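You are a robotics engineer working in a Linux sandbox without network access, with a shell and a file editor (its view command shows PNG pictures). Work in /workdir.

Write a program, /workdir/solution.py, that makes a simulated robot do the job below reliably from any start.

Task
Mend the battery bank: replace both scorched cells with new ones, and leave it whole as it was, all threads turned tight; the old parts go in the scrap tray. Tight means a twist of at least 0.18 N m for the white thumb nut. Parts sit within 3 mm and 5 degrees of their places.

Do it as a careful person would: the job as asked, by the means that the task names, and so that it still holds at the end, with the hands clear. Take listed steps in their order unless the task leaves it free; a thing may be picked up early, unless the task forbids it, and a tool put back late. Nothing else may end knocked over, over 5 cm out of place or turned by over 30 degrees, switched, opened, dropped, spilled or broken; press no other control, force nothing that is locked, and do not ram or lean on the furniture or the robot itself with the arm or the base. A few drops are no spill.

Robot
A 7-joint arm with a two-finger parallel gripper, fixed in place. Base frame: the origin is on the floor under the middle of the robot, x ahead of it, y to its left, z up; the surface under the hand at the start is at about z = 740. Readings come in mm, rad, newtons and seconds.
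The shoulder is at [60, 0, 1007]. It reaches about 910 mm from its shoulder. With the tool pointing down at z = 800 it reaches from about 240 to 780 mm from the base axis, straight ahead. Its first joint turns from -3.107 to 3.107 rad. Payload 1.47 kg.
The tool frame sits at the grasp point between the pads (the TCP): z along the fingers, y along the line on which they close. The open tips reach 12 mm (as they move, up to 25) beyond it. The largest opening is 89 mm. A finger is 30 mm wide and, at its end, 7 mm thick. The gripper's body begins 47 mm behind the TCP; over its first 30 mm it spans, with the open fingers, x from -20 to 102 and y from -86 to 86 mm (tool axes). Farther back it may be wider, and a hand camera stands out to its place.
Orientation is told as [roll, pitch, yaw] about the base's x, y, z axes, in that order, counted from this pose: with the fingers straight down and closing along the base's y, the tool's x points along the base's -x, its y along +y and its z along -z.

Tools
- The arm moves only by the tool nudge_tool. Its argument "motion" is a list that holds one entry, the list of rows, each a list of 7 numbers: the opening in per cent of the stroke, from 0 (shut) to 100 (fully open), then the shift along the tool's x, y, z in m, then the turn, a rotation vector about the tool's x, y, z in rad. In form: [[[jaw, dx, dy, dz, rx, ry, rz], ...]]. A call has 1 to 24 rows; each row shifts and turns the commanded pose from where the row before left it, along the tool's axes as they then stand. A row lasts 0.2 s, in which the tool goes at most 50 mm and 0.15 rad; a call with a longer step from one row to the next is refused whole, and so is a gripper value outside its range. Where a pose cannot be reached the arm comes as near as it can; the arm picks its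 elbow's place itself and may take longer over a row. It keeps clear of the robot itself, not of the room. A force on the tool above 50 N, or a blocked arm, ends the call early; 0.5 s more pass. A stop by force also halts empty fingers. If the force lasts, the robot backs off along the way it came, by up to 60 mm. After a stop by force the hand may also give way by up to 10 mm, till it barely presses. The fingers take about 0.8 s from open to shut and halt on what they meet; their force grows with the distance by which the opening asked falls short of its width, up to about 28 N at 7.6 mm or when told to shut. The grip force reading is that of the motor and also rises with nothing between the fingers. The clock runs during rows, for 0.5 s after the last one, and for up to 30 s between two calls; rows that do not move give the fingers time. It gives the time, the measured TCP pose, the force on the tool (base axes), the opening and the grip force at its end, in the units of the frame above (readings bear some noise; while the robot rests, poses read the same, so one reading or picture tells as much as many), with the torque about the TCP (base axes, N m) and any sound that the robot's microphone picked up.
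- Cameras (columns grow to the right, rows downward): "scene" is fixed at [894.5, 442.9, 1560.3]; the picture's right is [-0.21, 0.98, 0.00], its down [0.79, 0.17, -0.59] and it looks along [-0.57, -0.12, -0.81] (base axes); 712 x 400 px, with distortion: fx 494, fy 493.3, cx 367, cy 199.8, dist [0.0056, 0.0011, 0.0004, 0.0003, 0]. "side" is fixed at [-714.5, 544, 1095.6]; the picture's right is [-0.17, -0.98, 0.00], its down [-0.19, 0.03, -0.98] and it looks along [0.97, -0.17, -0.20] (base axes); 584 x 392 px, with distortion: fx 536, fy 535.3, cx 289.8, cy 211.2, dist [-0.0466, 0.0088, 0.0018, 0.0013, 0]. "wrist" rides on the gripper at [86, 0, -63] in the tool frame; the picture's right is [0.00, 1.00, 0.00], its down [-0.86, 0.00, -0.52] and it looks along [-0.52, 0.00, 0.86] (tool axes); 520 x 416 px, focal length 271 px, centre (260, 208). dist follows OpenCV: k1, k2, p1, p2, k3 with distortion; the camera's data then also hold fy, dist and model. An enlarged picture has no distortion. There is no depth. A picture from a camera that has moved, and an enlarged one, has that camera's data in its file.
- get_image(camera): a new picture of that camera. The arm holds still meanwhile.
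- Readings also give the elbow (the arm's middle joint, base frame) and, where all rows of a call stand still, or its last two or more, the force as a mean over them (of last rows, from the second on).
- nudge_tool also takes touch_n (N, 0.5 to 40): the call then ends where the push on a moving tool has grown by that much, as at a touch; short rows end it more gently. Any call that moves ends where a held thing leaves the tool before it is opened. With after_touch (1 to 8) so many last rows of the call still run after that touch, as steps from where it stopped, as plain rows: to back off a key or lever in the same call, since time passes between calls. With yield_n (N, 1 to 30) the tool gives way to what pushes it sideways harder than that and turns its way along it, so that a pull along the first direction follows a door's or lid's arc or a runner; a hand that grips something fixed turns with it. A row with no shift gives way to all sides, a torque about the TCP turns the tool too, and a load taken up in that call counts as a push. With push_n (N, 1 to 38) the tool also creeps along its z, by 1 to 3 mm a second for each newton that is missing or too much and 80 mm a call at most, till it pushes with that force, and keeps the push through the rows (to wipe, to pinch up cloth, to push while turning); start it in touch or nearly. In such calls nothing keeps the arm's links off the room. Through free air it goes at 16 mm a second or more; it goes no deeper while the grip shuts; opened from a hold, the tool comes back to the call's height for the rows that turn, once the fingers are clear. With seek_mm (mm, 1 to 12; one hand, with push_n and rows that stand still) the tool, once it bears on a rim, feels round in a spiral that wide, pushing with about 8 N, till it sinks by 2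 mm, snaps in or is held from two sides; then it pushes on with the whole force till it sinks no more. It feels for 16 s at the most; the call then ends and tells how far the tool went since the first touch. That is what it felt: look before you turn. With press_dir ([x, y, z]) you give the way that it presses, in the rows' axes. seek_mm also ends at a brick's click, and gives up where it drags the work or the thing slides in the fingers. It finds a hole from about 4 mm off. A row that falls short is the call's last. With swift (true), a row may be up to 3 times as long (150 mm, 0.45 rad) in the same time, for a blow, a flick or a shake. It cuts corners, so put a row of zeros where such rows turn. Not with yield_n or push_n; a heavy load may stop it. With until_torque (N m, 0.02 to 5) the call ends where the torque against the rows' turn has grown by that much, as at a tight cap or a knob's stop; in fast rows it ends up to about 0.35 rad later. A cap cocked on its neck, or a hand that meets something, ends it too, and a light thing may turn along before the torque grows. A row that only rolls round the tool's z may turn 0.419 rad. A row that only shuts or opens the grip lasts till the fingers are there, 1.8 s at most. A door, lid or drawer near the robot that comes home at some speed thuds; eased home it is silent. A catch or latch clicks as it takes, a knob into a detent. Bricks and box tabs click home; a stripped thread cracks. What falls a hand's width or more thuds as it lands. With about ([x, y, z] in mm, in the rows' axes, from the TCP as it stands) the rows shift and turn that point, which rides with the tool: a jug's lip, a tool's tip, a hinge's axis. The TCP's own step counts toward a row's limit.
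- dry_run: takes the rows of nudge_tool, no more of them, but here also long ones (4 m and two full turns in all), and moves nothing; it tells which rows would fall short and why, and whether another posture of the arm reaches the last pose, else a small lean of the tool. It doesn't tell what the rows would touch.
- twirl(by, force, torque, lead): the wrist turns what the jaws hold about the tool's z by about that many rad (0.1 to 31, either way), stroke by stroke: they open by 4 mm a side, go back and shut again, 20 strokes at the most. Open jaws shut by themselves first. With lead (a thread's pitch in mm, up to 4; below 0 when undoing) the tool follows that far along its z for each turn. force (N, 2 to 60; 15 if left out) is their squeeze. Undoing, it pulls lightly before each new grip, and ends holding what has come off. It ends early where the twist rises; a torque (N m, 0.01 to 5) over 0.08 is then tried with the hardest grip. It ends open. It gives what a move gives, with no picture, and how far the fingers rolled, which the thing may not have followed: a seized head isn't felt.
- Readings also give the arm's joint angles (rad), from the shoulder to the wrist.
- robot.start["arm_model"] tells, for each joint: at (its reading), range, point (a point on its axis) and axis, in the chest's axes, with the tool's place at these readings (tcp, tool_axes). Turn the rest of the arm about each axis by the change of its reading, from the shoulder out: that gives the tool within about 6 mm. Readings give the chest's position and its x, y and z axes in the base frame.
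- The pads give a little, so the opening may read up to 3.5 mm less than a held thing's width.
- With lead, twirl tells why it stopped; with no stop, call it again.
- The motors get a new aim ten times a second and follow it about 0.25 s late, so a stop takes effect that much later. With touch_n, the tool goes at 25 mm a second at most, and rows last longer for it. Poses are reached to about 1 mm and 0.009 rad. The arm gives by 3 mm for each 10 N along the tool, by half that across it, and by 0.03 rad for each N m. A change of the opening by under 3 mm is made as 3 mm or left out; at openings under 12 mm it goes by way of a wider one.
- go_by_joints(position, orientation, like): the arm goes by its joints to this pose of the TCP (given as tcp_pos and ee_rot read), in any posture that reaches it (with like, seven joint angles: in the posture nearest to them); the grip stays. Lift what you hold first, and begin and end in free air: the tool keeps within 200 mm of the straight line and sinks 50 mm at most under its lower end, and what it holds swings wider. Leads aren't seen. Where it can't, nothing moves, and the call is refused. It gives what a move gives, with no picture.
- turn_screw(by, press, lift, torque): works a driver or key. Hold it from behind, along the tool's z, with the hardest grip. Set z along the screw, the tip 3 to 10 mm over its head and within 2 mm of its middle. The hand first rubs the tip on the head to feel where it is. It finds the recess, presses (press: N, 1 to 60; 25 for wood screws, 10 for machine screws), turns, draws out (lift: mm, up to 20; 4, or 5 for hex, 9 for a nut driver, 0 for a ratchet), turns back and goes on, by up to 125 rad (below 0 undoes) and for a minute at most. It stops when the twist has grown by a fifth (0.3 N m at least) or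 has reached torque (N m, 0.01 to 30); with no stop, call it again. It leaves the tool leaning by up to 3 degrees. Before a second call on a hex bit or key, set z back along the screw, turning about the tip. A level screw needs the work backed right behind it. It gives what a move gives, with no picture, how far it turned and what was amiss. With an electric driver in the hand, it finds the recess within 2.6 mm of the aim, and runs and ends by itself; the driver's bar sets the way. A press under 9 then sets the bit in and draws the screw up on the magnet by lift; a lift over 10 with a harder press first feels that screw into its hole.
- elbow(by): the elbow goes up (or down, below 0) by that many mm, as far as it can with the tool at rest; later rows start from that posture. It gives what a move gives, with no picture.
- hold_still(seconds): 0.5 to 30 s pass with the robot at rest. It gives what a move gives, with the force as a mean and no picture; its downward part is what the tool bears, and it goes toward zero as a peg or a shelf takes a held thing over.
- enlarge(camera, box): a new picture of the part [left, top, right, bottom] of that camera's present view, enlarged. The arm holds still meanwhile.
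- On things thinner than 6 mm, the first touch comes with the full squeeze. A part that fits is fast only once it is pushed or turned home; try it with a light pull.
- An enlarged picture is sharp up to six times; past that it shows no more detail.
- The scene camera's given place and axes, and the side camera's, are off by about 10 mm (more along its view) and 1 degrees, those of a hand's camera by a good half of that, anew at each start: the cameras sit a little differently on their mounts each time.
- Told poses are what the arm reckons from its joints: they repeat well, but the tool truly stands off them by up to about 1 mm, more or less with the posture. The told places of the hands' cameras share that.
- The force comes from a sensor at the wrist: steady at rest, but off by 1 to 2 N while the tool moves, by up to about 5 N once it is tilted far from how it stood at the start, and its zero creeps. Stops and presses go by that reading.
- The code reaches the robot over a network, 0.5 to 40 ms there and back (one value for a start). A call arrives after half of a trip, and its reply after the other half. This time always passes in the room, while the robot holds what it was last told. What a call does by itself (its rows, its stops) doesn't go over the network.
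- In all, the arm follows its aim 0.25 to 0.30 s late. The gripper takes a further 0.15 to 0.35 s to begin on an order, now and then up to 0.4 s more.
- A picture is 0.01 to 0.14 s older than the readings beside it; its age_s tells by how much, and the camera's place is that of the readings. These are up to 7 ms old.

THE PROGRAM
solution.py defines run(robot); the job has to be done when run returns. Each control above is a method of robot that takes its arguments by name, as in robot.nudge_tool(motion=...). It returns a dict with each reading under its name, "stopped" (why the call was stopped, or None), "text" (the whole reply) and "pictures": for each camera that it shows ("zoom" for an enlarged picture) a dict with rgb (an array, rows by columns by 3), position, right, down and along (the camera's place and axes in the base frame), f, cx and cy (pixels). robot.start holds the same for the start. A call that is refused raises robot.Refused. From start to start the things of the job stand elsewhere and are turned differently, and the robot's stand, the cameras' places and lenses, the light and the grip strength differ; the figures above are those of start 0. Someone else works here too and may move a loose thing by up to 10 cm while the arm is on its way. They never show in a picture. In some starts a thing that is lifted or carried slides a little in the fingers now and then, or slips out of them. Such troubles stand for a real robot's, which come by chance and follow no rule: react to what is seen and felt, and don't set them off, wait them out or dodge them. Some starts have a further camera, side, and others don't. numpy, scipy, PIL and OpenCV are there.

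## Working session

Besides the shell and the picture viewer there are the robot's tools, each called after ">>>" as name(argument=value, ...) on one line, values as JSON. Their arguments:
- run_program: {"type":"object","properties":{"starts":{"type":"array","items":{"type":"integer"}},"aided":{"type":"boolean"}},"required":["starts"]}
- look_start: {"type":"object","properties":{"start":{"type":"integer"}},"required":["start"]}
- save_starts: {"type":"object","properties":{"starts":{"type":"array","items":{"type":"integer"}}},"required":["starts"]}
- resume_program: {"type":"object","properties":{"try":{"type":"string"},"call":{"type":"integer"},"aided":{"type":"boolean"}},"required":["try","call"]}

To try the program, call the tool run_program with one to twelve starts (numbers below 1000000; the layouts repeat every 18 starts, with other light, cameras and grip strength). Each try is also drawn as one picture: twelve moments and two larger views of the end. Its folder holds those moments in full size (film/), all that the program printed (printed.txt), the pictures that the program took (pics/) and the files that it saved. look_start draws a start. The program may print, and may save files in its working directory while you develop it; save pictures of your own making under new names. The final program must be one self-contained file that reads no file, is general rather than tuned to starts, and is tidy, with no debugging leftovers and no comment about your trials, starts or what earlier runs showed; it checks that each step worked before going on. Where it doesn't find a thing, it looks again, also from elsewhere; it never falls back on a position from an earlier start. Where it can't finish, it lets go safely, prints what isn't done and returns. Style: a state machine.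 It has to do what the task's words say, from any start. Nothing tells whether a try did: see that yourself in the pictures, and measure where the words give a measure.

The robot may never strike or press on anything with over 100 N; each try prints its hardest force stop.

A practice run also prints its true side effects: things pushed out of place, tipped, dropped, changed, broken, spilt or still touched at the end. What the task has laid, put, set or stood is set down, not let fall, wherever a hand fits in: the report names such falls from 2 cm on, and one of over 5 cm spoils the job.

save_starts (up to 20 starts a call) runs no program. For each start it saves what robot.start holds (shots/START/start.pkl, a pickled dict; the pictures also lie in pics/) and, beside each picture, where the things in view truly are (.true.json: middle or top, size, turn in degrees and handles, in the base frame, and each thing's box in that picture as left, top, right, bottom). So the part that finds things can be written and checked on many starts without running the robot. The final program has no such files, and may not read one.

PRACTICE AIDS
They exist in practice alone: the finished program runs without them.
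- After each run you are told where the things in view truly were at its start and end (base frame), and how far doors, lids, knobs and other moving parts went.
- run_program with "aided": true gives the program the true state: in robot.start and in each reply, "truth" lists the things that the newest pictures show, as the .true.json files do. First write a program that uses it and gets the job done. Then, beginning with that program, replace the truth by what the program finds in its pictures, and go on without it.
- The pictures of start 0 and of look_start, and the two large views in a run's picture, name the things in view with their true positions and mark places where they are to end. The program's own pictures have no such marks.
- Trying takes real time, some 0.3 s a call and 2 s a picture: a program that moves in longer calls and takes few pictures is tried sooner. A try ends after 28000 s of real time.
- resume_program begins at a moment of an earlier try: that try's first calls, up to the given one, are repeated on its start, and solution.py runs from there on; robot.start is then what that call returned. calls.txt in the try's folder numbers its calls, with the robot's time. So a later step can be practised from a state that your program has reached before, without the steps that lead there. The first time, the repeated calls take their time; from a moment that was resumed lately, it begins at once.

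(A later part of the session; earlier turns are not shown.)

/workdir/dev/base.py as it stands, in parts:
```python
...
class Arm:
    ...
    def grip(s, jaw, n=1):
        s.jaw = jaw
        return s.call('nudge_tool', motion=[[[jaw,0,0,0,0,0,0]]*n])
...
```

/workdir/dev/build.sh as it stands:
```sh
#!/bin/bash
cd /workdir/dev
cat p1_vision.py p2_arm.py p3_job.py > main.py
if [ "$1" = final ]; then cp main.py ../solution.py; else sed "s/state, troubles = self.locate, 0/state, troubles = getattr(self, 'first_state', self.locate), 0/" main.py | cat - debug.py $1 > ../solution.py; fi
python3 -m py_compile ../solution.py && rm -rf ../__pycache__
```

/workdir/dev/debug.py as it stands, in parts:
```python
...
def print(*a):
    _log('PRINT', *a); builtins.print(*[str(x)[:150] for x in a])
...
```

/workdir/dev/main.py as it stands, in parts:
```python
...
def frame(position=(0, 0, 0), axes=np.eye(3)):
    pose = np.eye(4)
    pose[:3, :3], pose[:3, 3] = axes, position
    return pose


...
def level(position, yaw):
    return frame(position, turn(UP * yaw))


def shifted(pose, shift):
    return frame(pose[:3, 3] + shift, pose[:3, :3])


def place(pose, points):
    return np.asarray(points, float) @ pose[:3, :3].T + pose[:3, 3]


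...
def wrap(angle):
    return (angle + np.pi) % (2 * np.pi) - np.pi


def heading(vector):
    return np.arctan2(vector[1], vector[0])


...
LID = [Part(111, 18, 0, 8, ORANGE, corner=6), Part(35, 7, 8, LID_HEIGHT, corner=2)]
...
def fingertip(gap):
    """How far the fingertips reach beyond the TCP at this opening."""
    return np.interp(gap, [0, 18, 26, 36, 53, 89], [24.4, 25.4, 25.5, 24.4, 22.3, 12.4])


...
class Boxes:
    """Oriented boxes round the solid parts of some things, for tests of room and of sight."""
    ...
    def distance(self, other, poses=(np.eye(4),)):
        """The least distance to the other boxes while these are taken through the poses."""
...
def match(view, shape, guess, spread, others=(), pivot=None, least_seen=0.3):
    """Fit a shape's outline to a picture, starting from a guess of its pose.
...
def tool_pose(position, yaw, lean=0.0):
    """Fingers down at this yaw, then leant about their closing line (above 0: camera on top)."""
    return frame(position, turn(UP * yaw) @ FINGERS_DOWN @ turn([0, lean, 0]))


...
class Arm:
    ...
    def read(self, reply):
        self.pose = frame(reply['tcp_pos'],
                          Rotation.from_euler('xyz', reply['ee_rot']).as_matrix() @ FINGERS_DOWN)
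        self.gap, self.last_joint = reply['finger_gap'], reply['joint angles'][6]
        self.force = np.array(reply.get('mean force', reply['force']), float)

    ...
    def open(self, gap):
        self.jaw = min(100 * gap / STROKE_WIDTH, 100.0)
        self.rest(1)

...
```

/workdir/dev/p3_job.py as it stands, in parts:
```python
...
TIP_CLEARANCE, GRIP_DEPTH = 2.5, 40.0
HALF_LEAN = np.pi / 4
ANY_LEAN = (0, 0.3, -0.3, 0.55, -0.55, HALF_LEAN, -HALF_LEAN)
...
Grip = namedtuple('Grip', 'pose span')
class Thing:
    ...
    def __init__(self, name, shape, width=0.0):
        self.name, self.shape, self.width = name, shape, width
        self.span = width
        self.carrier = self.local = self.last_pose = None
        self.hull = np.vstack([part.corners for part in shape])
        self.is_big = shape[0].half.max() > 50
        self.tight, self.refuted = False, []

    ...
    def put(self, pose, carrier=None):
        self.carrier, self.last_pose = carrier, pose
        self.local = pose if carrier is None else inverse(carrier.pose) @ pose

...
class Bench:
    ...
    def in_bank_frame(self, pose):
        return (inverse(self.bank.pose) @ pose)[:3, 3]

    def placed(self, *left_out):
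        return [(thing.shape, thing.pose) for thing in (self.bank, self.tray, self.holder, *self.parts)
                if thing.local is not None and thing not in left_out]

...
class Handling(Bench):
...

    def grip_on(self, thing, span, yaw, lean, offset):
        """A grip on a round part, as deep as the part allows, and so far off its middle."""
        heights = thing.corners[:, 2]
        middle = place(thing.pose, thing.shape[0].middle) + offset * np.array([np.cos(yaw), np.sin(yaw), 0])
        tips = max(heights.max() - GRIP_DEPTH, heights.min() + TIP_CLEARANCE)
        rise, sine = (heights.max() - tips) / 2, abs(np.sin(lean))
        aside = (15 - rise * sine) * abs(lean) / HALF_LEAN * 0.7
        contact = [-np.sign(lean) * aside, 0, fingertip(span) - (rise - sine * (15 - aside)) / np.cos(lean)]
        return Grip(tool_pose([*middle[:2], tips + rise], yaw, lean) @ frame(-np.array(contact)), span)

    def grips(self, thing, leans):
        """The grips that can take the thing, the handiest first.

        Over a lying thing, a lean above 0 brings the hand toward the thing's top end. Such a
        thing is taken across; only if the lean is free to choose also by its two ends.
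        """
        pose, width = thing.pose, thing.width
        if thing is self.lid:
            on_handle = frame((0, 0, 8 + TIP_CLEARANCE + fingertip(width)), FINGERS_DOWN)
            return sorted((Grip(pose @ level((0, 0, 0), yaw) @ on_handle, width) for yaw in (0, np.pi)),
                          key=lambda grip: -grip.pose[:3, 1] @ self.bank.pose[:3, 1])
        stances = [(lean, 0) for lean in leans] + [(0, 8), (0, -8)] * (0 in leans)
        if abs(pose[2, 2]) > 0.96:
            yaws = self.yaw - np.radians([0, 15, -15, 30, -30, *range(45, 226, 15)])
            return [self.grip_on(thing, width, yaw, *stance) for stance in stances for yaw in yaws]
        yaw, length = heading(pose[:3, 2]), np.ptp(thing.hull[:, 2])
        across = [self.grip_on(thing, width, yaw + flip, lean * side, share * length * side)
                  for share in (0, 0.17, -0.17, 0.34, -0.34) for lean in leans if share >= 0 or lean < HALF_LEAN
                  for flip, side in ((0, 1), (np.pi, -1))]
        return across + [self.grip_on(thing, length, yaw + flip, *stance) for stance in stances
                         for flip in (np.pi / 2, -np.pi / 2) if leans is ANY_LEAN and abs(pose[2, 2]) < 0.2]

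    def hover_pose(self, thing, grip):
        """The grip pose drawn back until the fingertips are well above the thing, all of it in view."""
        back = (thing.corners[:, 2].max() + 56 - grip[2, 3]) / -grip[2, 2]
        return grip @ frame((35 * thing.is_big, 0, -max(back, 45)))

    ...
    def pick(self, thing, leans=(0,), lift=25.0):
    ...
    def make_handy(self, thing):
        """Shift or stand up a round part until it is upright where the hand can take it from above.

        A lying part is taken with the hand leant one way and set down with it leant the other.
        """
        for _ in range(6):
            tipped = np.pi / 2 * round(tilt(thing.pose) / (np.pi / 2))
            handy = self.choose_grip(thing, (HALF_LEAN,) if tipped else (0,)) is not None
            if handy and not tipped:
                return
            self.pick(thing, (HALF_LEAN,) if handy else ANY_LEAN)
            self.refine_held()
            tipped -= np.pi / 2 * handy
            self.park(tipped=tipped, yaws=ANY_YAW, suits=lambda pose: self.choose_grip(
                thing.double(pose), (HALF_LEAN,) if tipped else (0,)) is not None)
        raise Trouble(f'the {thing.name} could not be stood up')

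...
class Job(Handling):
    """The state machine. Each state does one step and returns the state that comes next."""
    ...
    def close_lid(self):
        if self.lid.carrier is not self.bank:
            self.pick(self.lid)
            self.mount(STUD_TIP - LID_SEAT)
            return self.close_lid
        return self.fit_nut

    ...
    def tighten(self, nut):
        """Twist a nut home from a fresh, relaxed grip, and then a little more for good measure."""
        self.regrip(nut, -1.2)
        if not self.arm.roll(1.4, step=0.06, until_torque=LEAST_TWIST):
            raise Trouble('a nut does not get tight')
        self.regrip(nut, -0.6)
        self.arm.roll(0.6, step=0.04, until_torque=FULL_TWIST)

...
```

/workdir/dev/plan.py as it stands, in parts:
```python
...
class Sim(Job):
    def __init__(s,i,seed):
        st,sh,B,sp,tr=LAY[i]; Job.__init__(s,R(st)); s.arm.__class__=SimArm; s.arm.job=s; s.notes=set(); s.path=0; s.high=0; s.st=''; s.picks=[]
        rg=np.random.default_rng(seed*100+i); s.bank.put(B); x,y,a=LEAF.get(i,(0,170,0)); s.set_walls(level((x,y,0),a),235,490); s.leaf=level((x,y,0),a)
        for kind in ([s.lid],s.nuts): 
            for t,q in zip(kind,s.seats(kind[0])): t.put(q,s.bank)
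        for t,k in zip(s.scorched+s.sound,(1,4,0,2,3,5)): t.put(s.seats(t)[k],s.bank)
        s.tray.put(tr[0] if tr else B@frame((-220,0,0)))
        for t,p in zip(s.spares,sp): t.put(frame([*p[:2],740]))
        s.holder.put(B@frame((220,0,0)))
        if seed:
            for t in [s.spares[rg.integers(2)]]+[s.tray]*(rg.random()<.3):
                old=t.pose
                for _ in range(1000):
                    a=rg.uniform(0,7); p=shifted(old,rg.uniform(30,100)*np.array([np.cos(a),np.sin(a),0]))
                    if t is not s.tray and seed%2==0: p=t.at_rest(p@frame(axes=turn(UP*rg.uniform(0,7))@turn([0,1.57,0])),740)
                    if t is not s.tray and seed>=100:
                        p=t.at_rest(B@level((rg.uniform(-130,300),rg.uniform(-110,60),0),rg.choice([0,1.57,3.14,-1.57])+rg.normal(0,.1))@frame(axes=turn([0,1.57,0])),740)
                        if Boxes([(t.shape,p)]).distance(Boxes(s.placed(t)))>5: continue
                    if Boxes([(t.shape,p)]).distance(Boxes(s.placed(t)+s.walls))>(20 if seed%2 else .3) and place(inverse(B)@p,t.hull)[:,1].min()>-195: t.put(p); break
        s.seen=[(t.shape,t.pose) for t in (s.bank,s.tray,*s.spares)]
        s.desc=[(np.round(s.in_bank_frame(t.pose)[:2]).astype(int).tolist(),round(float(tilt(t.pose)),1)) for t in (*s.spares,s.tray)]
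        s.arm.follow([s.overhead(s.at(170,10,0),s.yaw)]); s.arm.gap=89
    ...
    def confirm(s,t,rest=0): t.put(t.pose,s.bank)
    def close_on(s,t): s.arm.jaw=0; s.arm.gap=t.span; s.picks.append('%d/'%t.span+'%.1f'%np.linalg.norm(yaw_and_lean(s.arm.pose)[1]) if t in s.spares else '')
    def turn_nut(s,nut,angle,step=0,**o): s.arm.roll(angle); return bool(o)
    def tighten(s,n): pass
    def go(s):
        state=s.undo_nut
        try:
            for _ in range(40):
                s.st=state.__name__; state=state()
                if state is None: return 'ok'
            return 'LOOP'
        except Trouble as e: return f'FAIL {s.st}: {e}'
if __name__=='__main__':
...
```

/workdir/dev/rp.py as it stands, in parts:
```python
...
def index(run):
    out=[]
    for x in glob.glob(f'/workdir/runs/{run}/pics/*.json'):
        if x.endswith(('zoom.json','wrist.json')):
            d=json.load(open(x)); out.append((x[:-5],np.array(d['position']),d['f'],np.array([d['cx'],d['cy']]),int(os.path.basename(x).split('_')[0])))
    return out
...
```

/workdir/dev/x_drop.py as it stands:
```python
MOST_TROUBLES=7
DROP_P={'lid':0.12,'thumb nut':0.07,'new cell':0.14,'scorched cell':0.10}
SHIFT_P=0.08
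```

```bash
cd /workdir/runs; cat > /workdir/dev/sum.sh <<'EOF'
#!/bin/bash
# short account of the troubles in a run: first survey after each trouble
for r in "$@"; do echo "== $r"; awk '/^INJECT|^PRINT/{print substr($0,1,110); show=1; next} /^survey/{n=$2} show&&/TRUE|BELIEF/{ if ($0 ~ /BELIEF/ && $0 ~ /tray|holder/) next; if ($0 ~ /TRUE/ && $0 ~ /tray|holder|case/) next; gsub(/^ +|[()'"'"']|\.0/,""); gsub(/thumb |white |orange contact |scorched /,""); line=line " | " $0; next} line&&!/TRUE|BELIEF/{ if (line!=old) print "    " n line; old=line; line=""; show=0}' /workdir/runs/$r/log.txt | uniq; done
EOF
chmod +x /workdir/dev/sum.sh; /workdir/dev/sum.sh 023_start{36,37,38,39} | cut -c1-520
```

```text
== 023_start36
INJECT drop lid
PRINT lift_lid: a move was stopped: the held thing left the tool
    #203 | TRUE   blue cell [151,52,32] tilt 0 yaw 149 | TRUE   blue cell [315,-33,32] tilt 0 yaw 51 | TRUE   lid [0,-29,40] tilt 174 yaw 2 | TRUE   nut [-149,-104,7] tilt 0 yaw -15 | TRUE   nut [151,-83,7] tilt 0 yaw 5 | BELIEF lid [-14,-32,30], tilt 0 | BELIEF nut [-150,-104,10], tilt 0 | BELIEF nut [150,-84,10], tilt 0 | BELIEF new cell [315,-32,33], tilt 0 | BELIEF new cell [149,52,33], tilt 0
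PRINT scrap_cell: the hand cannot get at the scorched cell
    #221 | TRUE   blue cell [151,52,32] tilt 0 yaw 149 | TRUE   blue cell [315,-33,32] tilt 0 yaw 51 | TRUE   lid [0,-29,40] tilt 174 yaw 2 | TRUE   nut [-149,-104,7] tilt 0 yaw -15 | TRUE   nut [150,-84,7] tilt 0 yaw 5 | BELIEF lid [-11,-33,30], tilt 0 | BELIEF nut [-150,-104,10], tilt 0 | BELIEF nut [150,-84,10], tilt 0 | BELIEF new cell [314,-32,33], tilt 0 | BELIEF new cell [149,52,33], tilt 0
INJECT drop scorched cell
INJECT shift new cell [63.0,67.4,0.0]
PRINT fit_cell: the new cell is not where it was
    #287 | TRUE   blue cell [151,51,32] tilt 0 yaw 149 | TRUE   blue cell [315,-33,32] tilt 0 yaw 51 | TRUE   lid [0,-28,40] tilt 174 yaw -1 | TRUE   nut [-149,-105,7] tilt 0 yaw -15 | TRUE   nut [150,-84,7] tilt 0 yaw 5 | TRUE   cell [-184,-21,36] tilt 0 yaw 0 | TRUE   cell [-218,-21,36] tilt 0 yaw 14 | BELIEF lid [-6,-31,30], tilt 0 | BELIEF nut [-150,-104,10], tilt 0 | BELIEF nut [150,-84,10], tilt 0 | BELIEF new cell [314,-32,33], tilt 0 | BELIEF new cell [149,52,33], tilt 0 | BELIEF cell [-184,-20,36], tilt 0 
INJECT shift new cell [-8.0,12.3,0.0]
PRINT fit_cell: the new cell is not where it was
    #309 | TRUE   blue cell [151,51,32] tilt 0 yaw 149 | TRUE   blue cell [315,-33,32] tilt 0 yaw 51 | TRUE   lid [0,-28,40] tilt 174 yaw -1 | TRUE   nut [-149,-104,7] tilt 0 yaw -15 | TRUE   nut [150,-84,7] tilt 0 yaw 5 | TRUE   cell [-184,-20,36] tilt 0 yaw 0 | TRUE   cell [-218,-20,36] tilt 0 yaw 14 | BELIEF lid [0,-31,30], tilt 0 | BELIEF nut [-150,-104,10], tilt 0 | BELIEF nut [150,-84,10], tilt 0 | BELIEF new cell [314,-32,33], tilt 0 | BELIEF new cell [149,52,33], tilt 0 | BELIEF cell [-184,-20,36], tilt 0 |
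INJECT drop new cell
PRINT close_lid: the hand cannot get at the lid
    #377 | TRUE   lid [1,-28,40] tilt 174 yaw 0 | TRUE   nut [-149,-105,7] tilt 0 yaw -15 | TRUE   nut [151,-84,7] tilt 0 yaw 5 | TRUE   cell [-184,-21,36] tilt 0 yaw 0 | TRUE   cell [-218,-21,36] tilt 0 yaw 14 | BELIEF lid [0,-31,30], tilt 0 | BELIEF nut [-150,-104,10], tilt 0 | BELIEF nut [150,-84,10], tilt 0 | BELIEF cell [-184,-20,36], tilt 0 | BELIEF cell [-218,-20,36], tilt 0
PRINT close_lid: the hand cannot get at the lid
    #392 | TRUE   lid [0,-28,40] tilt 174 yaw 0 | TRUE   nut [-149,-104,7] tilt 0 yaw -15 | TRUE   nut [150,-84,7] tilt 0 yaw 5 | TRUE   cell [-184,-20,36] tilt 0 yaw 0 | TRUE   cell [-218,-20,36] tilt 0 yaw 14 | BELIEF lid [0,-31,30], tilt 0 | BELIEF nut [-150,-104,10], tilt 0 | BELIEF nut [150,-84,10], tilt 0 | BELIEF cell [-184,-20,36], tilt 0 | BELIEF cell [-218,-20,36], tilt 0
PRINT close_lid: the hand cannot get at the lid
    #406 | TRUE   lid [1,-28,40] tilt 174 yaw 0 | TRUE   nut [-149,-105,7] tilt 0 yaw -15 | TRUE   nut [151,-84,7] tilt 0 yaw 5 | TRUE   cell [-184,-21,36] tilt 0 yaw 0 | TRUE   cell [-218,-21,36] tilt 0 yaw 14 | BELIEF lid [0,-31,30], tilt 0 | BELIEF nut [-150,-104,10], tilt 0 | BELIEF nut [150,-84,10], tilt 0 | BELIEF cell [-184,-20,36], tilt 0 | BELIEF cell [-218,-20,36], tilt 0
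PRINT close_lid: the hand cannot get at the lid
PRINT The job is not finished: lid not on (1), nuts not tightened (2).
== 023_start37
INJECT drop thumb nut
PRINT undo_nut: a move was stopped: the held thing left the tool
    #119 | TRUE   blue cell [148,28,31] tilt 0 yaw 72 | TRUE   blue cell [-41,85,31] tilt 0 yaw 17 | TRUE   nut [-97,-75,6] tilt 0 yaw 16 | BELIEF nut [-97,-75,10], tilt 0 | BELIEF new cell [146,29,32], tilt 0 | BELIEF new cell [-42,86,32], tilt 0
INJECT drop scorched cell
PRINT scrap_cell: a move was stopped: the held thing left the tool
INJECT drop scorched cell
    #274 | TRUE   blue cell [148,29,31] tilt 0 yaw 73 | TRUE   blue cell [-41,86,31] tilt 0 yaw 18 | TRUE   lid [0,-126,12] tilt 0 yaw -0 | TRUE   nut [-97,-74,6] tilt 0 yaw 17 | TRUE   nut [151,-85,6] tilt 0 yaw 16 | TRUE   cell [-182,-17,35] tilt 0 yaw 1 | TRUE   cell [-201,-21,25] tilt 64 yaw -23 | BELIEF lid [0,-126,4], tilt 0 | BELIEF nut [-97,-74,10], tilt 0 | BELIEF nut [150,-84,10], tilt 0 | BELIEF new cell [146,30,33], tilt 0 | BELIEF new cell [-42,86,32], tilt 0 | BELIEF cell [-180,-16,36], tilt 0 | BELIE
PRINT scrap_cell: the scorched cell is not where it was
    #570 | TRUE   cell [-182,-15,35] tilt 0 yaw 1 | TRUE   cell [-201,-19,25] tilt 64 yaw -23 | BELIEF cell [-183,-14,36], tilt 0 | BELIEF cell None
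PRINT finish: a scorched cell is nowhere to be seen
    #658 | TRUE   cell [-183,-15,35] tilt 0 yaw 1 | TRUE   cell [-201,-19,25] tilt 64 yaw -23 | BELIEF cell [-184,-14,36], tilt 0 | BELIEF cell [-24,-28,29], tilt 90
PRINT finish: a scorched cell is nowhere to be seen
    #721 | TRUE   cell [-183,-15,35] tilt 0 yaw 1 | TRUE   cell [-201,-19,25] tilt 64 yaw -23 | BELIEF cell [-184,-14,36], tilt 0 | BELIEF cell None
PRINT finish: a scorched cell is nowhere to be seen
    #910 | TRUE   cell [-183,-15,35] tilt 0 yaw 1 | TRUE   cell [-201,-19,25] tilt 64 yaw -23 | BELIEF cell [-184,-15,36], tilt 0 | BELIEF cell None
PRINT finish: a scorched cell is nowhere to be seen
PRINT The job is not finished: scorched cells not in the tray (1).
== 023_start38
INJECT drop lid
PRINT lift_lid: a move was stopped: the held thing left the tool
    #211 | TRUE   blue cell [35,90,32] tilt 0 yaw 18 | TRUE   blue cell [249,122,32] tilt 0 yaw -137 | TRUE   lid [1,-125,13] tilt 0 yaw 1 | TRUE   nut [-151,-105,7] tilt 0 yaw -21 | TRUE   nut [150,-83,7] tilt 0 yaw -3 | BELIEF lid [1,-126,4], tilt 0 | BELIEF nut [-150,-106,10], tilt 0 | BELIEF nut [150,-84,10], tilt 0 | BELIEF new cell [248,121,33], tilt 0 | BELIEF new cell [34,89,33], tilt 0
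INJECT drop scorched cell
PRINT scrap_cell: a move was stopped: the held thing left the tool
    #270 | TRUE   blue cell [35,90,32] tilt 0 yaw 18 | TRUE   blue cell [250,122,32] tilt 0 yaw -137 | TRUE   lid [2,-127,13] tilt 0 yaw 2 | TRUE   nut [-150,-105,7] tilt 0 yaw -21 | TRUE   nut [150,-83,7] tilt 0 yaw -3 | TRUE   cell [-184,-20,36] tilt 0 yaw 0 | TRUE   cell [-41,-55,9] tilt 90 yaw -88 | BELIEF lid [1,-128,4], tilt 0 | BELIEF nut [-150,-106,10], tilt 0 | BELIEF nut [150,-84,10], tilt 0 | BELIEF new cell [249,121,33], tilt 0 | BELIEF new cell [35,89,33], tilt 0 | BELIEF cell [-184,-21,36], tilt 0 | B
PRINT scrap_cell: the hand cannot get at the scorched cell
    #287 | TRUE   blue cell [35,90,32] tilt 0 yaw 18 | TRUE   blue cell [249,122,32] tilt 0 yaw -137 | TRUE   lid [2,-127,13] tilt 0 yaw 2 | TRUE   nut [-150,-105,7] tilt 0 yaw -21 | TRUE   nut [150,-82,7] tilt 0 yaw -3 | TRUE   cell [-184,-20,36] tilt 0 yaw 0 | TRUE   cell [-42,-55,9] tilt 90 yaw -88 | BELIEF lid [1,-128,4], tilt 0 | BELIEF nut [-150,-106,10], tilt 0 | BELIEF nut [150,-84,10], tilt 0 | BELIEF new cell [249,121,33], tilt 0 | BELIEF new cell [35,89,33], tilt 0 | BELIEF cell [-184,-21,36], tilt 0 | B
PRINT scrap_cell: the hand cannot get at the scorched cell
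    #303 | TRUE   blue cell [35,90,32] tilt 0 yaw 18 | TRUE   blue cell [249,122,32] tilt 0 yaw -137 | TRUE   lid [2,-127,13] tilt 0 yaw 2 | TRUE   nut [-151,-105,7] tilt 0 yaw -21 | TRUE   nut [150,-83,7] tilt 0 yaw -3 | TRUE   cell [-184,-20,36] tilt 0 yaw 0 | TRUE   cell [-42,-55,9] tilt 90 yaw -88 | BELIEF lid [1,-128,4], tilt 0 | BELIEF nut [-150,-106,10], tilt 0 | BELIEF nut [150,-84,10], tilt 0 | BELIEF new cell [248,121,33], tilt 0 | BELIEF new cell [35,89,33], tilt 0 | BELIEF cell [-184,-21,36], tilt 0 | B
PRINT scrap_cell: the hand cannot get at the scorched cell
    #319 | TRUE   blue cell [35,90,32] tilt 0 yaw 18 | TRUE   blue cell [249,122,32] tilt 0 yaw -137 | TRUE   lid [2,-127,13] tilt 0 yaw 2 | TRUE   nut [-150,-105,7] tilt 0 yaw -21 | TRUE   nut [150,-82,7] tilt 0 yaw -3 | TRUE   cell [-184,-19,36] tilt 0 yaw 0 | TRUE   cell [-42,-55,9] tilt 90 yaw -88 | BELIEF lid [2,-128,4], tilt 0 | BELIEF nut [-150,-106,10], tilt 0 | BELIEF nut [150,-83,10], tilt 0 | BELIEF new cell [249,121,33], tilt 0 | BELIEF new cell [35,89,33], tilt 0 | BELIEF cell [-184,-20,36], tilt 0 | B
PRINT scrap_cell: the hand cannot get at the scorched cell
    #335 | TRUE   blue cell [35,90,32] tilt 0 yaw 18 | TRUE   blue cell [249,122,32] tilt 0 yaw -137 | TRUE   lid [2,-128,13] tilt 0 yaw 2 | TRUE   nut [-151,-105,7] tilt 0 yaw -21 | TRUE   nut [150,-83,7] tilt 0 yaw -3 | TRUE   cell [-184,-20,36] tilt 0 yaw 0 | TRUE   cell [-42,-55,9] tilt 90 yaw -88 | BELIEF lid [1,-128,4], tilt 0 | BELIEF nut [-150,-106,10], tilt 0 | BELIEF nut [150,-84,10], tilt 0 | BELIEF new cell [248,121,33], tilt 0 | BELIEF new cell [35,89,33], tilt 0 | BELIEF cell [-184,-20,36], tilt 0 | B
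INJECT shift scorched cell [-37.1,11.2,0.0]
PRINT scrap_cell: the scorched cell is not where it was
    #356 | TRUE   blue cell [35,90,32] tilt 0 yaw 18 | TRUE   blue cell [249,122,32] tilt 0 yaw -137 | TRUE   lid [2,-127,13] tilt 0 yaw 2 | TRUE   nut [-150,-105,7] tilt 0 yaw -21 | TRUE   nut [150,-83,7] tilt 0 yaw -3 | TRUE   cell [-184,-20,36] tilt 0 yaw 0 | TRUE   cell [-42,-55,9] tilt 90 yaw -88 | BELIEF lid [1,-128,4], tilt 0 | BELIEF nut [-150,-106,10], tilt 0 | BELIEF nut [150,-84,10], tilt 0 | BELIEF new cell [249,121,33], tilt 0 | BELIEF new cell [35,89,33], tilt 0 | BELIEF cell [-184,-21,36], tilt 0 | B
PRINT scrap_cell: the hand cannot get at the scorched cell
PRINT The job is not finished: scorched cells not in the tray (1), new cells not in the bank (2), lid not on (
== 023_start39
INJECT drop new cell
PRINT fit_cell: a move was stopped: the held thing left the tool
    #300 | TRUE   blue cell [181,-134,9] tilt 90 yaw -175 | TRUE   lid [0,-146,13] tilt 0 yaw 0 | TRUE   nut [-150,-106,7] tilt 0 yaw -8 | TRUE   nut [149,-85,7] tilt 0 yaw 7 | TRUE   cell [-207,-21,36] tilt 0 yaw 0 | TRUE   cell [-184,-20,36] tilt 0 yaw 0 | BELIEF lid [0,-145,4], tilt 0 | BELIEF nut [-150,-106,10], tilt 0 | BELIEF nut [149,-84,10], tilt 0 | BELIEF new cell [180,-133,9], tilt 90 | BELIEF cell [-181,-19,36], tilt 0 | BELIEF cell [-207,-20,36], tilt 0
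INJECT drop new cell
PRINT fit_cell: a move was stopped: the held thing left the tool
    #341 | TRUE   blue cell [223,-114,32] tilt 0 yaw -39 | TRUE   lid [0,-146,13] tilt 0 yaw 0 | TRUE   nut [-150,-107,7] tilt 0 yaw -8 | TRUE   nut [149,-85,7] tilt 0 yaw 7 | TRUE   cell [-207,-21,36] tilt 0 yaw 0 | TRUE   cell [-184,-21,36] tilt 0 yaw 0 | BELIEF lid [0,-145,4], tilt 0 | BELIEF nut [-150,-106,10], tilt 0 | BELIEF nut [149,-84,10], tilt 0 | BELIEF new cell [222,-113,32], tilt 0 | BELIEF cell [-181,-18,36], tilt 0 | BELIEF cell [-207,-20,36], tilt 0
INJECT drop new cell
PRINT fit_cell: a move was stopped: the held thing left the tool
    #369 | TRUE   blue cell [184,-112,9] tilt 90 yaw -93 | TRUE   lid [1,-146,13] tilt 0 yaw 0 | TRUE   nut [-150,-106,7] tilt 0 yaw -8 | TRUE   nut [149,-85,7] tilt 0 yaw 7 | TRUE   cell [-207,-21,36] tilt 0 yaw 0 | TRUE   cell [-184,-20,36] tilt 0 yaw 0 | BELIEF lid [0,-145,4], tilt 0 | BELIEF nut [-150,-106,10], tilt 0 | BELIEF nut [149,-85,10], tilt 0 | BELIEF new cell [183,-112,9], tilt 90 | BELIEF cell [-184,-20,36], tilt 0 | BELIEF cell [-207,-20,36], tilt 0
INJECT shift new cell [-29.8,2.1,0.0]
PRINT fit_cell: the new cell is not where it was
    #413 | TRUE   blue cell [254,-115,32] tilt 0 yaw -175 | TRUE   lid [0,-146,13] tilt 0 yaw 0 | TRUE   nut [-150,-106,7] tilt 0 yaw -8 | TRUE   nut [149,-85,7] tilt 0 yaw 7 | TRUE   cell [-207,-21,36] tilt 0 yaw 0 | TRUE   cell [-184,-21,36] tilt 0 yaw 0 | BELIEF lid [-0,-145,4], tilt 0 | BELIEF nut [-150,-106,10], tilt 0 | BELIEF nut [149,-85,9], tilt 0 | BELIEF new cell [253,-115,32], tilt 0 | BELIEF cell [-181,-19,36], tilt 0 | BELIEF cell [-207,-20,36], tilt 0
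PRINT The battery bank is mended.
```

```bash
cd /workdir/dev; cat > sum.py <<'EOF'
import sys,re,numpy as np
K={'blue cell':'new','new cell':'new','scorched cell':'old','orange contact lid':'lid','lid':'lid','white thumb nut':'nut','thumb nut':'nut','scrap tray':'tray','cell holder':'holder'}
for r in sys.argv[1:]:
    print('==',r); T=[];B=[];last=None;old=None;n='';rep=0
    def out(s):
        global last,rep
        if s==last: rep+=1; return
        if rep: print('   (x%d)'%(rep+1)); rep=0
        print(s); last=s
    for l in list(open(f'/workdir/runs/{r}/log.txt'))+['']:
        m=re.match(r'\s+TRUE\s+(.*?) (\[.*\]) tilt (\d+) yaw (\S+)',l)
        if m:
            if m[1] in K: T.append((K[m[1]],np.array(eval(m[2])),int(m[3]),m[4]))
            continue
        m=re.match(r"\s+BELIEF (.*?) (None|\('(\[.*\])', 'tilt (\d+))",l)
        if m:
            if m[1] in K: B.append((K[m[1]],None if m[2]=='None' else np.array(eval(m[3])),m[4]))
            continue
        if T or B:
            ok=lambda t,b: b[1] is not None and t[0]==b[0] and np.linalg.norm((t[1]-b[1])[:2])<6 and abs(t[2]-int(b[2]))<12
            s=[f"T {t[0]}{t[1].astype(int).tolist()}t{t[2]}y{t[3]}"+('' if any(ok(t,b) for b in B) else '!') for t in T if t[2]>4 or not any(ok(t,b) for b in B) and t[0]!='tray']
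            s+=[f"B {b[0]}"+('None' if b[1] is None else f"{b[1].astype(int).tolist()}t{b[2]}") for b in B if not any(ok(t,b) for t in T) and not(b[0] in('tray','holder') and b[1] is not None)]
            key=re.sub(r'[-\d]','',' '.join(s))
            if s and key!=old: out('    '+n+' '+' | '.join(s).replace(', ',','))
            old=key; T=[];B=[]
        if l.startswith('survey'): n=l.split()[1]
        if l.startswith(('INJECT','PRINT','Traceback')) and 'left the tool' not in l: out(l.strip()[:120])
EOF
python3 sum.py 023_start{40,41,42,43}
```

```text
== 023_start40
INJECT drop thumb nut
INJECT drop scorched cell
    #238 T old[-177,15,13]t90y8! | B oldNone
PRINT scrap_cell: the scorched cell is not where it was
    #309 T old[-195,12,13]t90y-172! | T old[-173,0,24]t113y-145! | B oldNone | B oldNone
INJECT drop new cell
PRINT fit_cell: the new cell sticks
    #384 T new[347,-51,9]t90y-6 | T old[-195,12,13]t90y-172! | T old[-173,0,24]t113y-145! | B oldNone | B oldNone
    #764 T old[-196,14,13]t90y-171! | T old[-174,2,24]t113y-144! | B oldNone | B oldNone
PRINT finish: a scorched cell is nowhere to be seen
    #827 T old[-196,14,13]t90y-171! | T old[-173,2,24]t113y-144! | B old[-170,6,13]t90 | B oldNone
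PRINT finish: a scorched cell is nowhere to be seen
   (x2)
    #1066 T old[-196,14,13]t90y-171! | T old[-174,2,24]t113y-144! | B old[-170,5,13]t90 | B old[-10,-27,29]t90
PRINT scrap_cell: the hand cannot get at the scorched cell
PRINT The job is not finished: scorched cells not in the tray (1).
== 023_start41
INJECT drop lid
INJECT drop new cell
PRINT fit_cell: the new cell sticks
PRINT close_lid: the hand cannot get at the lid
INJECT shift lid [-70.9,-62.4,0.0]
PRINT close_lid: the lid is not where it was
PRINT close_lid: the hand cannot get at the lid
   (x4)
PRINT The job is not finished: lid not on (1), nuts not tightened (2).
== 023_start42
INJECT drop thumb nut
INJECT drop scorched cell
INJECT drop new cell
PRINT fit_cell: the new cell sticks
PRINT The battery bank is mended.
== 023_start43
PRINT close_lid: the lid is not where it was
INJECT shift thumb nut [-70.7,18.5,0.0]
PRINT fit_nut: the thumb nut is not where it was
PRINT The battery bank is mended.
```

```bash
cd /workdir/runs; grep -n -B7 "PRINT close_lid" 023_start43/log.txt | cut -c1-170; grep -A12 "PRINT close_lid" 023_start43/log.txt | grep FIT | cut -c1-150;  grep " lid" 023_start43/log.txt | grep -v "^ FIT.*fits" | cut -c1-150 | head -12; echo; grep -E "fits scorched" 023_start37/log.txt | awk '{print $1,$5,$6,$7}' | sort -k2 -r | head -8;  grep -E "fits scorched" 023_start40/log.txt | awk '{print $1,$5,$6,$7,$9}' | sort -k2 -r | head -12
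```

```text
347-fit_cell #315 t423
348-close_lid #315 t423
349-pick #315 t423 lid
350-  #316 t424 n1  p[-38.0,-1.1,145.6] q7 -1.20 F[0.1,-0.4,-0.4] Mz0.00 gap28.1  
351-  #317 t426 n4  p[-34.9,-105.0,109.5] q7 -1.42 F[0.3,-0.2,-0.7] Mz0.00 gap28.1  
352-  #318 t426 n1  p[-35.4,-106.5,82.1] q7 -1.32 F[0.2,-0.9,-0.9] Mz0.01 gap28.1  
353- FIT#319 is_still_there lid q0.09 at[-0.1,-109.6,0.0] tilt0.0 d[-0.2,-4.4,0.0] ERR[15.8,34.2,-0.5] ttilt 0 dyaw -1.4
354:PRINT close_lid: the lid is not where it was
 FIT#325 is_still_there battery bank q0.94 at[0.2,0.1,0.0] tilt0.0 d[0.2,0.1,0.0] ERR[1.6,-0.3,-0.5] ttilt 0 dyaw 0.1
 FIT#326 is_still_there scrap tray q0.79 at[-219.9,1.2,0.0] tilt0.0 d[-0.7,0.3,0.0] ERR[1.5,-0.2,-0.5] ttilt 0
 FIT#327 is_still_there cell holder q1.00 at[219.3,-0.0,0.0] tilt0.0 d[0.2,0.2,0.0] 
 FIT#328 is_still_there thumb nut q0.93 at[-150.3,-103.9,0.0] tilt0.0 d[0.3,0.4,0.0] ERR[1.3,0.2,0.0] ttilt 0
 FIT#329 is_still_there thumb nut q0.97 at[149.9,-85.0,0.0] tilt0.0 d[1.2,0.2,0.0] ERR[1.7,-0.2,0.0] ttilt 0
 FIT#330 is_still_there scorched cell q0.44 at[-184.6,-19.3,4.0] tilt0.0 d[-0.1,-0.4,0.0] ERR[1.5,0.6,0.0] ttilt 0
pick #205 t291 lid
pick #315 t423 lid
 FIT#319 is_still_there lid q0.09 at[-0.1,-109.6,0.0] tilt0.0 d[-0.2,-4.4,0.0] ERR[15.8,34.2,-0.5] ttilt 0 dyaw -1.4
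PRINT close_lid: the lid is not where it was
   TRUE   orange contact lid [-25.0,-170.0,13.0] tilt 0 yaw -3
   BELIEF lid ('[-23.0,-171.0,4.0]', 'tilt 0')
pick #342 t444 lid
 FIT#346 is_still_there lid q0.90 at[-23.8,-170.3,0.0] tilt0.0 d[-0.5,0.7,0.0] ERR[1.4,-0.2,-0.5] ttilt 0 dyaw -0.2
 FIT#357 refine_held lid q0.97 at[-0.1,-79.3,140.8] tilt0.3 d[0.0,0.2,-0.0] ERR[1.5,0.5,-0.7] ttilt 0 dyaw -0.1
 FIT#357 refine_held lid q0.97 at[-0.1,-79.3,140.7] tilt0.3 d[0.0,0.2,-0.1] ERR[1.5,0.5,-0.8] ttilt 0 dyaw -0.1
 FIT#361 refine_held lid q0.97 at[-0.2,0.6,90.8] tilt0.2 d[-0.0,-0.0,-0.1] ERR[1.2,-0.2,-0.7] ttilt 0 dyaw -0.1
 FIT#361 refine_held lid q0.97 at[-0.1,0.6,90.5] tilt0.2 d[0.0,0.0,-0.4] ERR[1.3,-0.2,-1.0] ttilt 0 dyaw -0.1

FIT#669 q0.73 at[18.1,-27.0,35.0] tilt90.0
FIT#921 q0.73 at[18.0,-27.0,35.0] tilt90.0
FIT#583 q0.73 at[17.9,-27.4,35.0] tilt90.0
FIT#873 q0.72 at[5.8,-27.1,35.0] tilt90.0
FIT#826 q0.71 at[-1.6,-27.0,35.0] tilt90.0
FIT#553 q0.71 at[-1.6,-27.0,35.0] tilt90.0
FIT#969 q0.70 at[-0.1,-26.8,35.0] tilt90.0
FIT#669 q0.69 at[8.4,-27.7,29.0] tilt90.0
FIT#967 q0.76 at[366.4,-191.2,9.0] tilt90.0 ERR[507.3,-194.1,-15.2]
FIT#1014 q0.76 at[366.2,-191.0,9.0] tilt90.0 ERR[507.3,-193.6,-15.2]
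FIT#873 q0.76 at[366.1,-191.9,9.0] tilt90.0 ERR[507.1,-194.6,-15.2]
FIT#919 q0.75 at[366.2,-191.5,9.0] tilt90.0 ERR[507.5,-194.2,-15.2]
FIT#1036 q0.74 at[-141.1,101.0,9.0] tilt90.0 ERR[31.9,66.1,-15.2]
FIT#1059 q0.73 at[367.3,-192.1,9.0] tilt90.0 ERR[508.3,-194.9,-15.2]
FIT#1033 q0.73 at[18.1,-26.4,35.0] tilt90.0 ERR[159.1,-28.9,10.8]
FIT#939 q0.73 at[18.1,-26.0,35.0] tilt90.0 ERR[159.0,-28.6,10.8]
FIT#1077 q0.73 at[18.0,-26.3,35.0] tilt90.0 ERR[159.1,-28.7,10.8]
FIT#986 q0.73 at[18.0,-26.3,35.0] tilt90.0 ERR[159.1,-28.6,10.8]
FIT#837 q0.73 at[17.9,-26.5,35.0] tilt90.0 ERR[158.8,-28.9,10.8]
FIT#841 q0.73 at[17.8,-26.5,35.0] tilt90.0 ERR[158.8,-28.9,10.8]
```

```bash
cd /workdir/dev; grep -E "fits scorched" ../runs/023_start40/log.txt | awk '{print $1,$5,$6,$7,$9}' | awk -F'[][,]' '$2<-100 && $2>-260 && $3<60' | sort -k2 -r | head -8; grep -E "fits scorched" ../runs/023_start38/log.txt | head -4 | cut -c1-130;  grep -E "fits scorched" ../runs/023_start37/log.txt | awk '{print $1,$5,$6,$7,$9}' | awk -F'[][,]' '$2<-100 && $2>-260 && $3<60' | sort -k2 -r | head -4; grep -B3 "BELIEF scorched cell ('.-24" ../runs/023_start37/log.txt | head -0; grep -n "^survey" ../runs/023_start37/log.txt | tr '\n' ' '
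```

```text
FIT#938 q0.70 at[-139.3,20.9,13.0] tilt90.0 ERR[34.6,50.8,-11.2]
FIT#987 q0.68 at[-142.5,20.7,9.0] tilt90.0 ERR[31.7,51.0,-15.2]
FIT#938 q0.68 at[-142.3,21.0,9.0] tilt90.0 ERR[31.6,51.0,-15.2]
FIT#776 q0.67 at[-142.7,20.6,9.0] tilt90.0 ERR[31.5,50.9,-15.2]
FIT#780 q0.67 at[-142.6,20.6,9.0] tilt90.0 ERR[31.5,50.9,-15.2]
FIT#1036 q0.67 at[-142.4,20.6,9.0] tilt90.0 ERR[31.7,50.7,-15.2]
FIT#346 q0.58 at[-248.4,-222.3,9.0] tilt90.0 ERR[-108.0,-222.3,-15.2]
FIT#341 q0.57 at[-248.7,-222.3,9.0] tilt90.0 ERR[-108.3,-222.3,-15.2]
 FIT#287 fits scorched cell q0.90 at[-9.2,-54.9,9.0] tilt90.0 d[0.5,-0.7,0.0] ERR[-0.3,-1.3,0.2] ttilt 90
 FIT#287 fits scorched cell q0.67 at[-0.5,-40.6,29.0] tilt90.0 d[-0.2,0.1,0.0] ERR[8.5,14.3,20.2] ttilt 90
 FIT#287 fits scorched cell q0.73 at[-64.3,-57.1,9.0] tilt90.0 d[-0.6,-0.6,0.0] ERR[9.6,-0.4,0.2] ttilt 90
 FIT#287 fits scorched cell q0.48 at[-64.8,-39.6,35.0] tilt90.0 d[2.0,0.9,0.0] ERR[9.1,15.0,26.2] ttilt 90
FIT#840 q0.50 at[-214.6,10.2,9.0] tilt90.0 ERR[0.5,-0.3,-16.0]
FIT#293 q0.49 at[-203.6,7.8,13.0] tilt90.0 ERR[-10.1,-2.9,-12.0]
FIT#971 q0.49 at[-124.7,-35.3,9.0] tilt90.0 ERR[25.6,-20.1,-26.0]
FIT#744 q0.48 at[-215.0,9.9,9.0] tilt90.0 ERR[0.3,-0.2,-16.0]
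25:survey #31 t33 125:survey #119 t165 321:survey #274 t387 648:survey #540 t747 693:survey #570 t776 770:survey #614 t812 848:survey #658 t851 879:survey #680 t871 933:survey #721 t898 1002:survey #767 t933 1071:survey #815 t968 1145:survey #862 t1002 1220:survey #910 t1036 1292:survey #958 t1070 
```

```bash
cd /workdir/dev; RAW=1 python3 rp.py 023_start37:669,293,840 023_start40:938,967 023_start38:287
```

```text
(no output)
```

View /tmp/m.png

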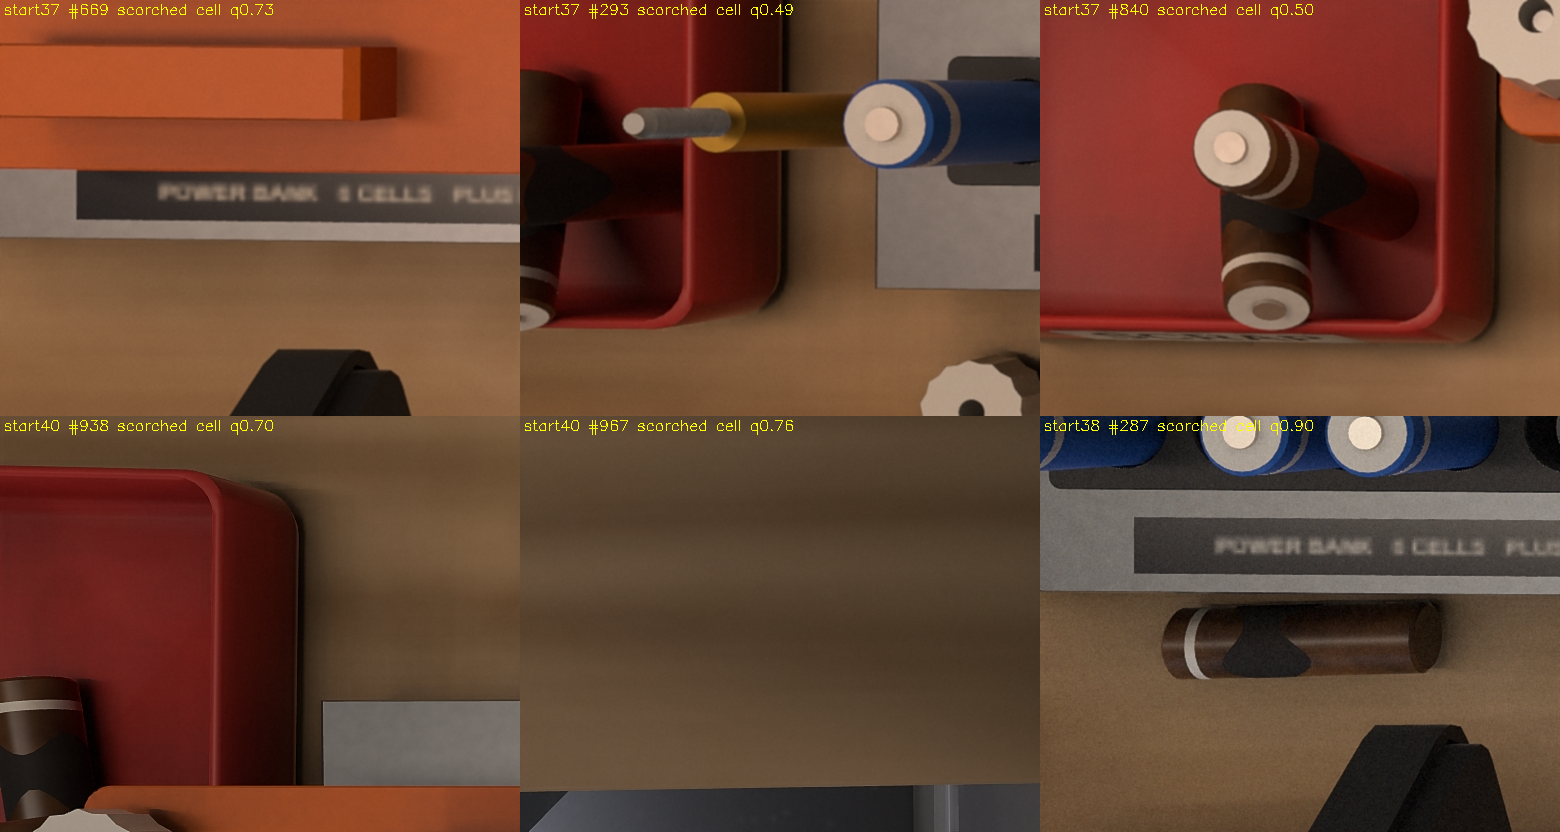

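```bash
cd /workdir/dev; for f in p1_vision p2_arm p3_job; do cp $f.py $f.023; done; python3 - <<'EOF'
s=open('p3_job.py').read()
def rep(a,b):
    global s
    assert s.count(a)==1,(s.count(a),a)
    s=s.replace(a,b)
rep("""        self.hull = np.vstack([part.corners for part in shape])
""","""        self.hull = np.vstack([part.corners for part in shape])
        self.handle = LID[1].corners if shape is LID else self.hull
""")
a=s.index("    def grip_on(self"); b=s.index("    def hover_pose(self")
s=s[:a]+'''    def grip_on(self, thing, span, yaw, lean, offset):
        """A grip as deep as the thing allows, and so far off its middle."""
        handle = place(thing.pose, thing.handle)
        low, high = handle.min(0), handle.max(0)
        middle = (low + high)[:2] / 2 + offset * np.array([np.cos(yaw), np.sin(yaw)])
        tips = max(high[2] - GRIP_DEPTH, low[2] + TIP_CLEARANCE)
        rise, sine = (high[2] - tips) / 2, abs(np.sin(lean))
        aside = (15 - rise * sine) * abs(lean) / HALF_LEAN * 0.7
        contact = [-np.sign(lean) * aside, 0, fingertip(span) - (rise - sine * (15 - aside)) / np.cos(lean)]
        return Grip(tool_pose([*middle, tips + rise], yaw, lean) @ frame(-np.array(contact)), span)

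    def grips(self, thing, leans):
        """The grips that can take the thing, the handiest first.

        Over a lying thing, a lean above 0 brings the hand toward the thing's top end. Long
        things are taken across; only if the lean is free to choose also by their two ends.
        """
        pose, width = thing.pose, thing.width
        stances = [(lean, offset) for offset in (0, 6, -6, 10, -10) for lean in leans]
        if thing is self.lid:
            yaw, length = self.yaw + wrap(2 * (heading(pose[:3, 0]) - self.yaw)) / 2, np.ptp(thing.handle[:, 0])
            across = [self.grip_on(thing, width, yaw + flip, 0, 0) for flip in (0, np.pi)]
        elif abs(pose[2, 2]) > 0.96:
            yaws = self.yaw - np.radians([0, 15, -15, 30, -30, *range(45, 226, 15)])
            return [self.grip_on(thing, width, yaw, *stance) for stance in stances for yaw in yaws]
        else:
            yaw, length = heading(pose[:3, 2]), np.ptp(thing.handle[:, 2])
            across = [self.grip_on(thing, width, yaw + flip, lean * side, share * length * side)
                      for share in (0, 0.17, -0.17, 0.34, -0.34) for lean in leans if share >= 0 or lean < HALF_LEAN
                      for flip, side in ((0, 1), (np.pi, -1))]
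        return across + [self.grip_on(thing, length, yaw + flip, *stance) for stance in stances
                         for flip in (np.pi / 2, -np.pi / 2) if leans is ANY_LEAN]

'''+s[b:]
rep("""        return grip @ frame((35 * thing.is_big, 0, -max(back, 45)))""",
"""        return grip @ frame((35 * thing.is_big * abs(grip[:3, 0] @ thing.pose[:3, 0]), 0, -max(back, 45)))""")
rep("""        if self.lid.carrier is not self.bank:
            self.pick(self.lid)
""","""        if self.lid.carrier is not self.bank:
            self.make_handy(self.lid)
            self.pick(self.lid)
""")
rep('''"""Shift or stand up a round part until it is upright where the hand can take it from above.''','''"""Shift or stand up a part until it is upright where the hand can take it from above.''')
open('p3_job.py','w').write(s)
s=open('plan.py').read()
rep("""        s.seen=[""","""        s.seed=seed; s.rg=rg
        s.seen=[""")
rep("""    def tighten(s,n): pass
""","""    def tighten(s,n): pass
    def close_lid(s):
        if s.seed>=200 and not hasattr(s,'moved'):
            s.moved=1; t=s.lid; old=t.pose
            for _ in range(1000):
                a=s.rg.uniform(0,7); p=shifted(old@level((0,0,0),s.rg.normal(0,.15)),s.rg.uniform(30,100)*np.array([np.cos(a),np.sin(a),0]))
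                if Boxes([(t.shape,p)]).distance(Boxes(s.placed(t)+s.walls))>1 and s.in_bank_frame(p)[1]>-110: t.put(p); s.desc=s.in_bank_frame(p).round().tolist(); break
        return Job.close_lid(s)
""")
rep("        if seed:\n","        if 0<seed<200:\n")
rep("if t in s.spares else ''","if t in (*s.spares,s.lid) else ''")
open('plan.py','w').write(s)
EOF
./build.sh x_drop.py; (timeout 550 python3 plan.py 100,102,104 > /tmp/a.txt 2>&1 &  timeout 550 python3 plan.py 0,200,201 > /tmp/b.txt 2>&1; wait); cat /tmp/a.txt /tmp/b.txt | cut -c1-200
```

```text
100 3 FAIL fit_cell: the hand cannot get at the new cell [([82, 45], 1.6), ([162, 124], 0.0), ([-220, 0], 0.0)] ['14/0.0'] [] high134 1s
100 13 FAIL fit_cell: the hand cannot get at the new cell [([104, -51], 1.6), ([54, -98], 0.0), ([-220, 0], 0.0)] ['14/0.0', '18/0.0'] [] high134 1s
102 0 FAIL fit_cell: the hand cannot get at the new cell [([151, 50], 0.0), ([131, 37], 1.6), ([-250, 13], 0.0)] ['14/0.0'] [] high134 1s
102 1 FAIL fit_cell: the hand cannot get at the new cell [([-127, 23], 1.6), ([-42, 85], 0.0), ([-204, 35], 0.0)] ['14/0.0'] [] high134 1s
102 14 FAIL fit_cell: the hand cannot get at the new cell [([60, 51], 1.6), ([301, 14], 0.0), ([-220, -1], 0.0)] ['14/0.0', '18/0.0'] [] high134 1s
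104 7 FAIL fit_cell: the hand cannot get at the new cell [([62, -157], 0.0), ([-86, -52], 1.6), ([-220, 1], 0.0)] ['14/0.0', '18/0.0'] [] high134 1s
104 12 FAIL fit_cell: the hand cannot get at the new cell [([99, -160], 0.0), ([-127, 30], 1.6), ([-221, 0], 0.0)] ['14/0.0', '18/0.0'] [] high134 1s
```

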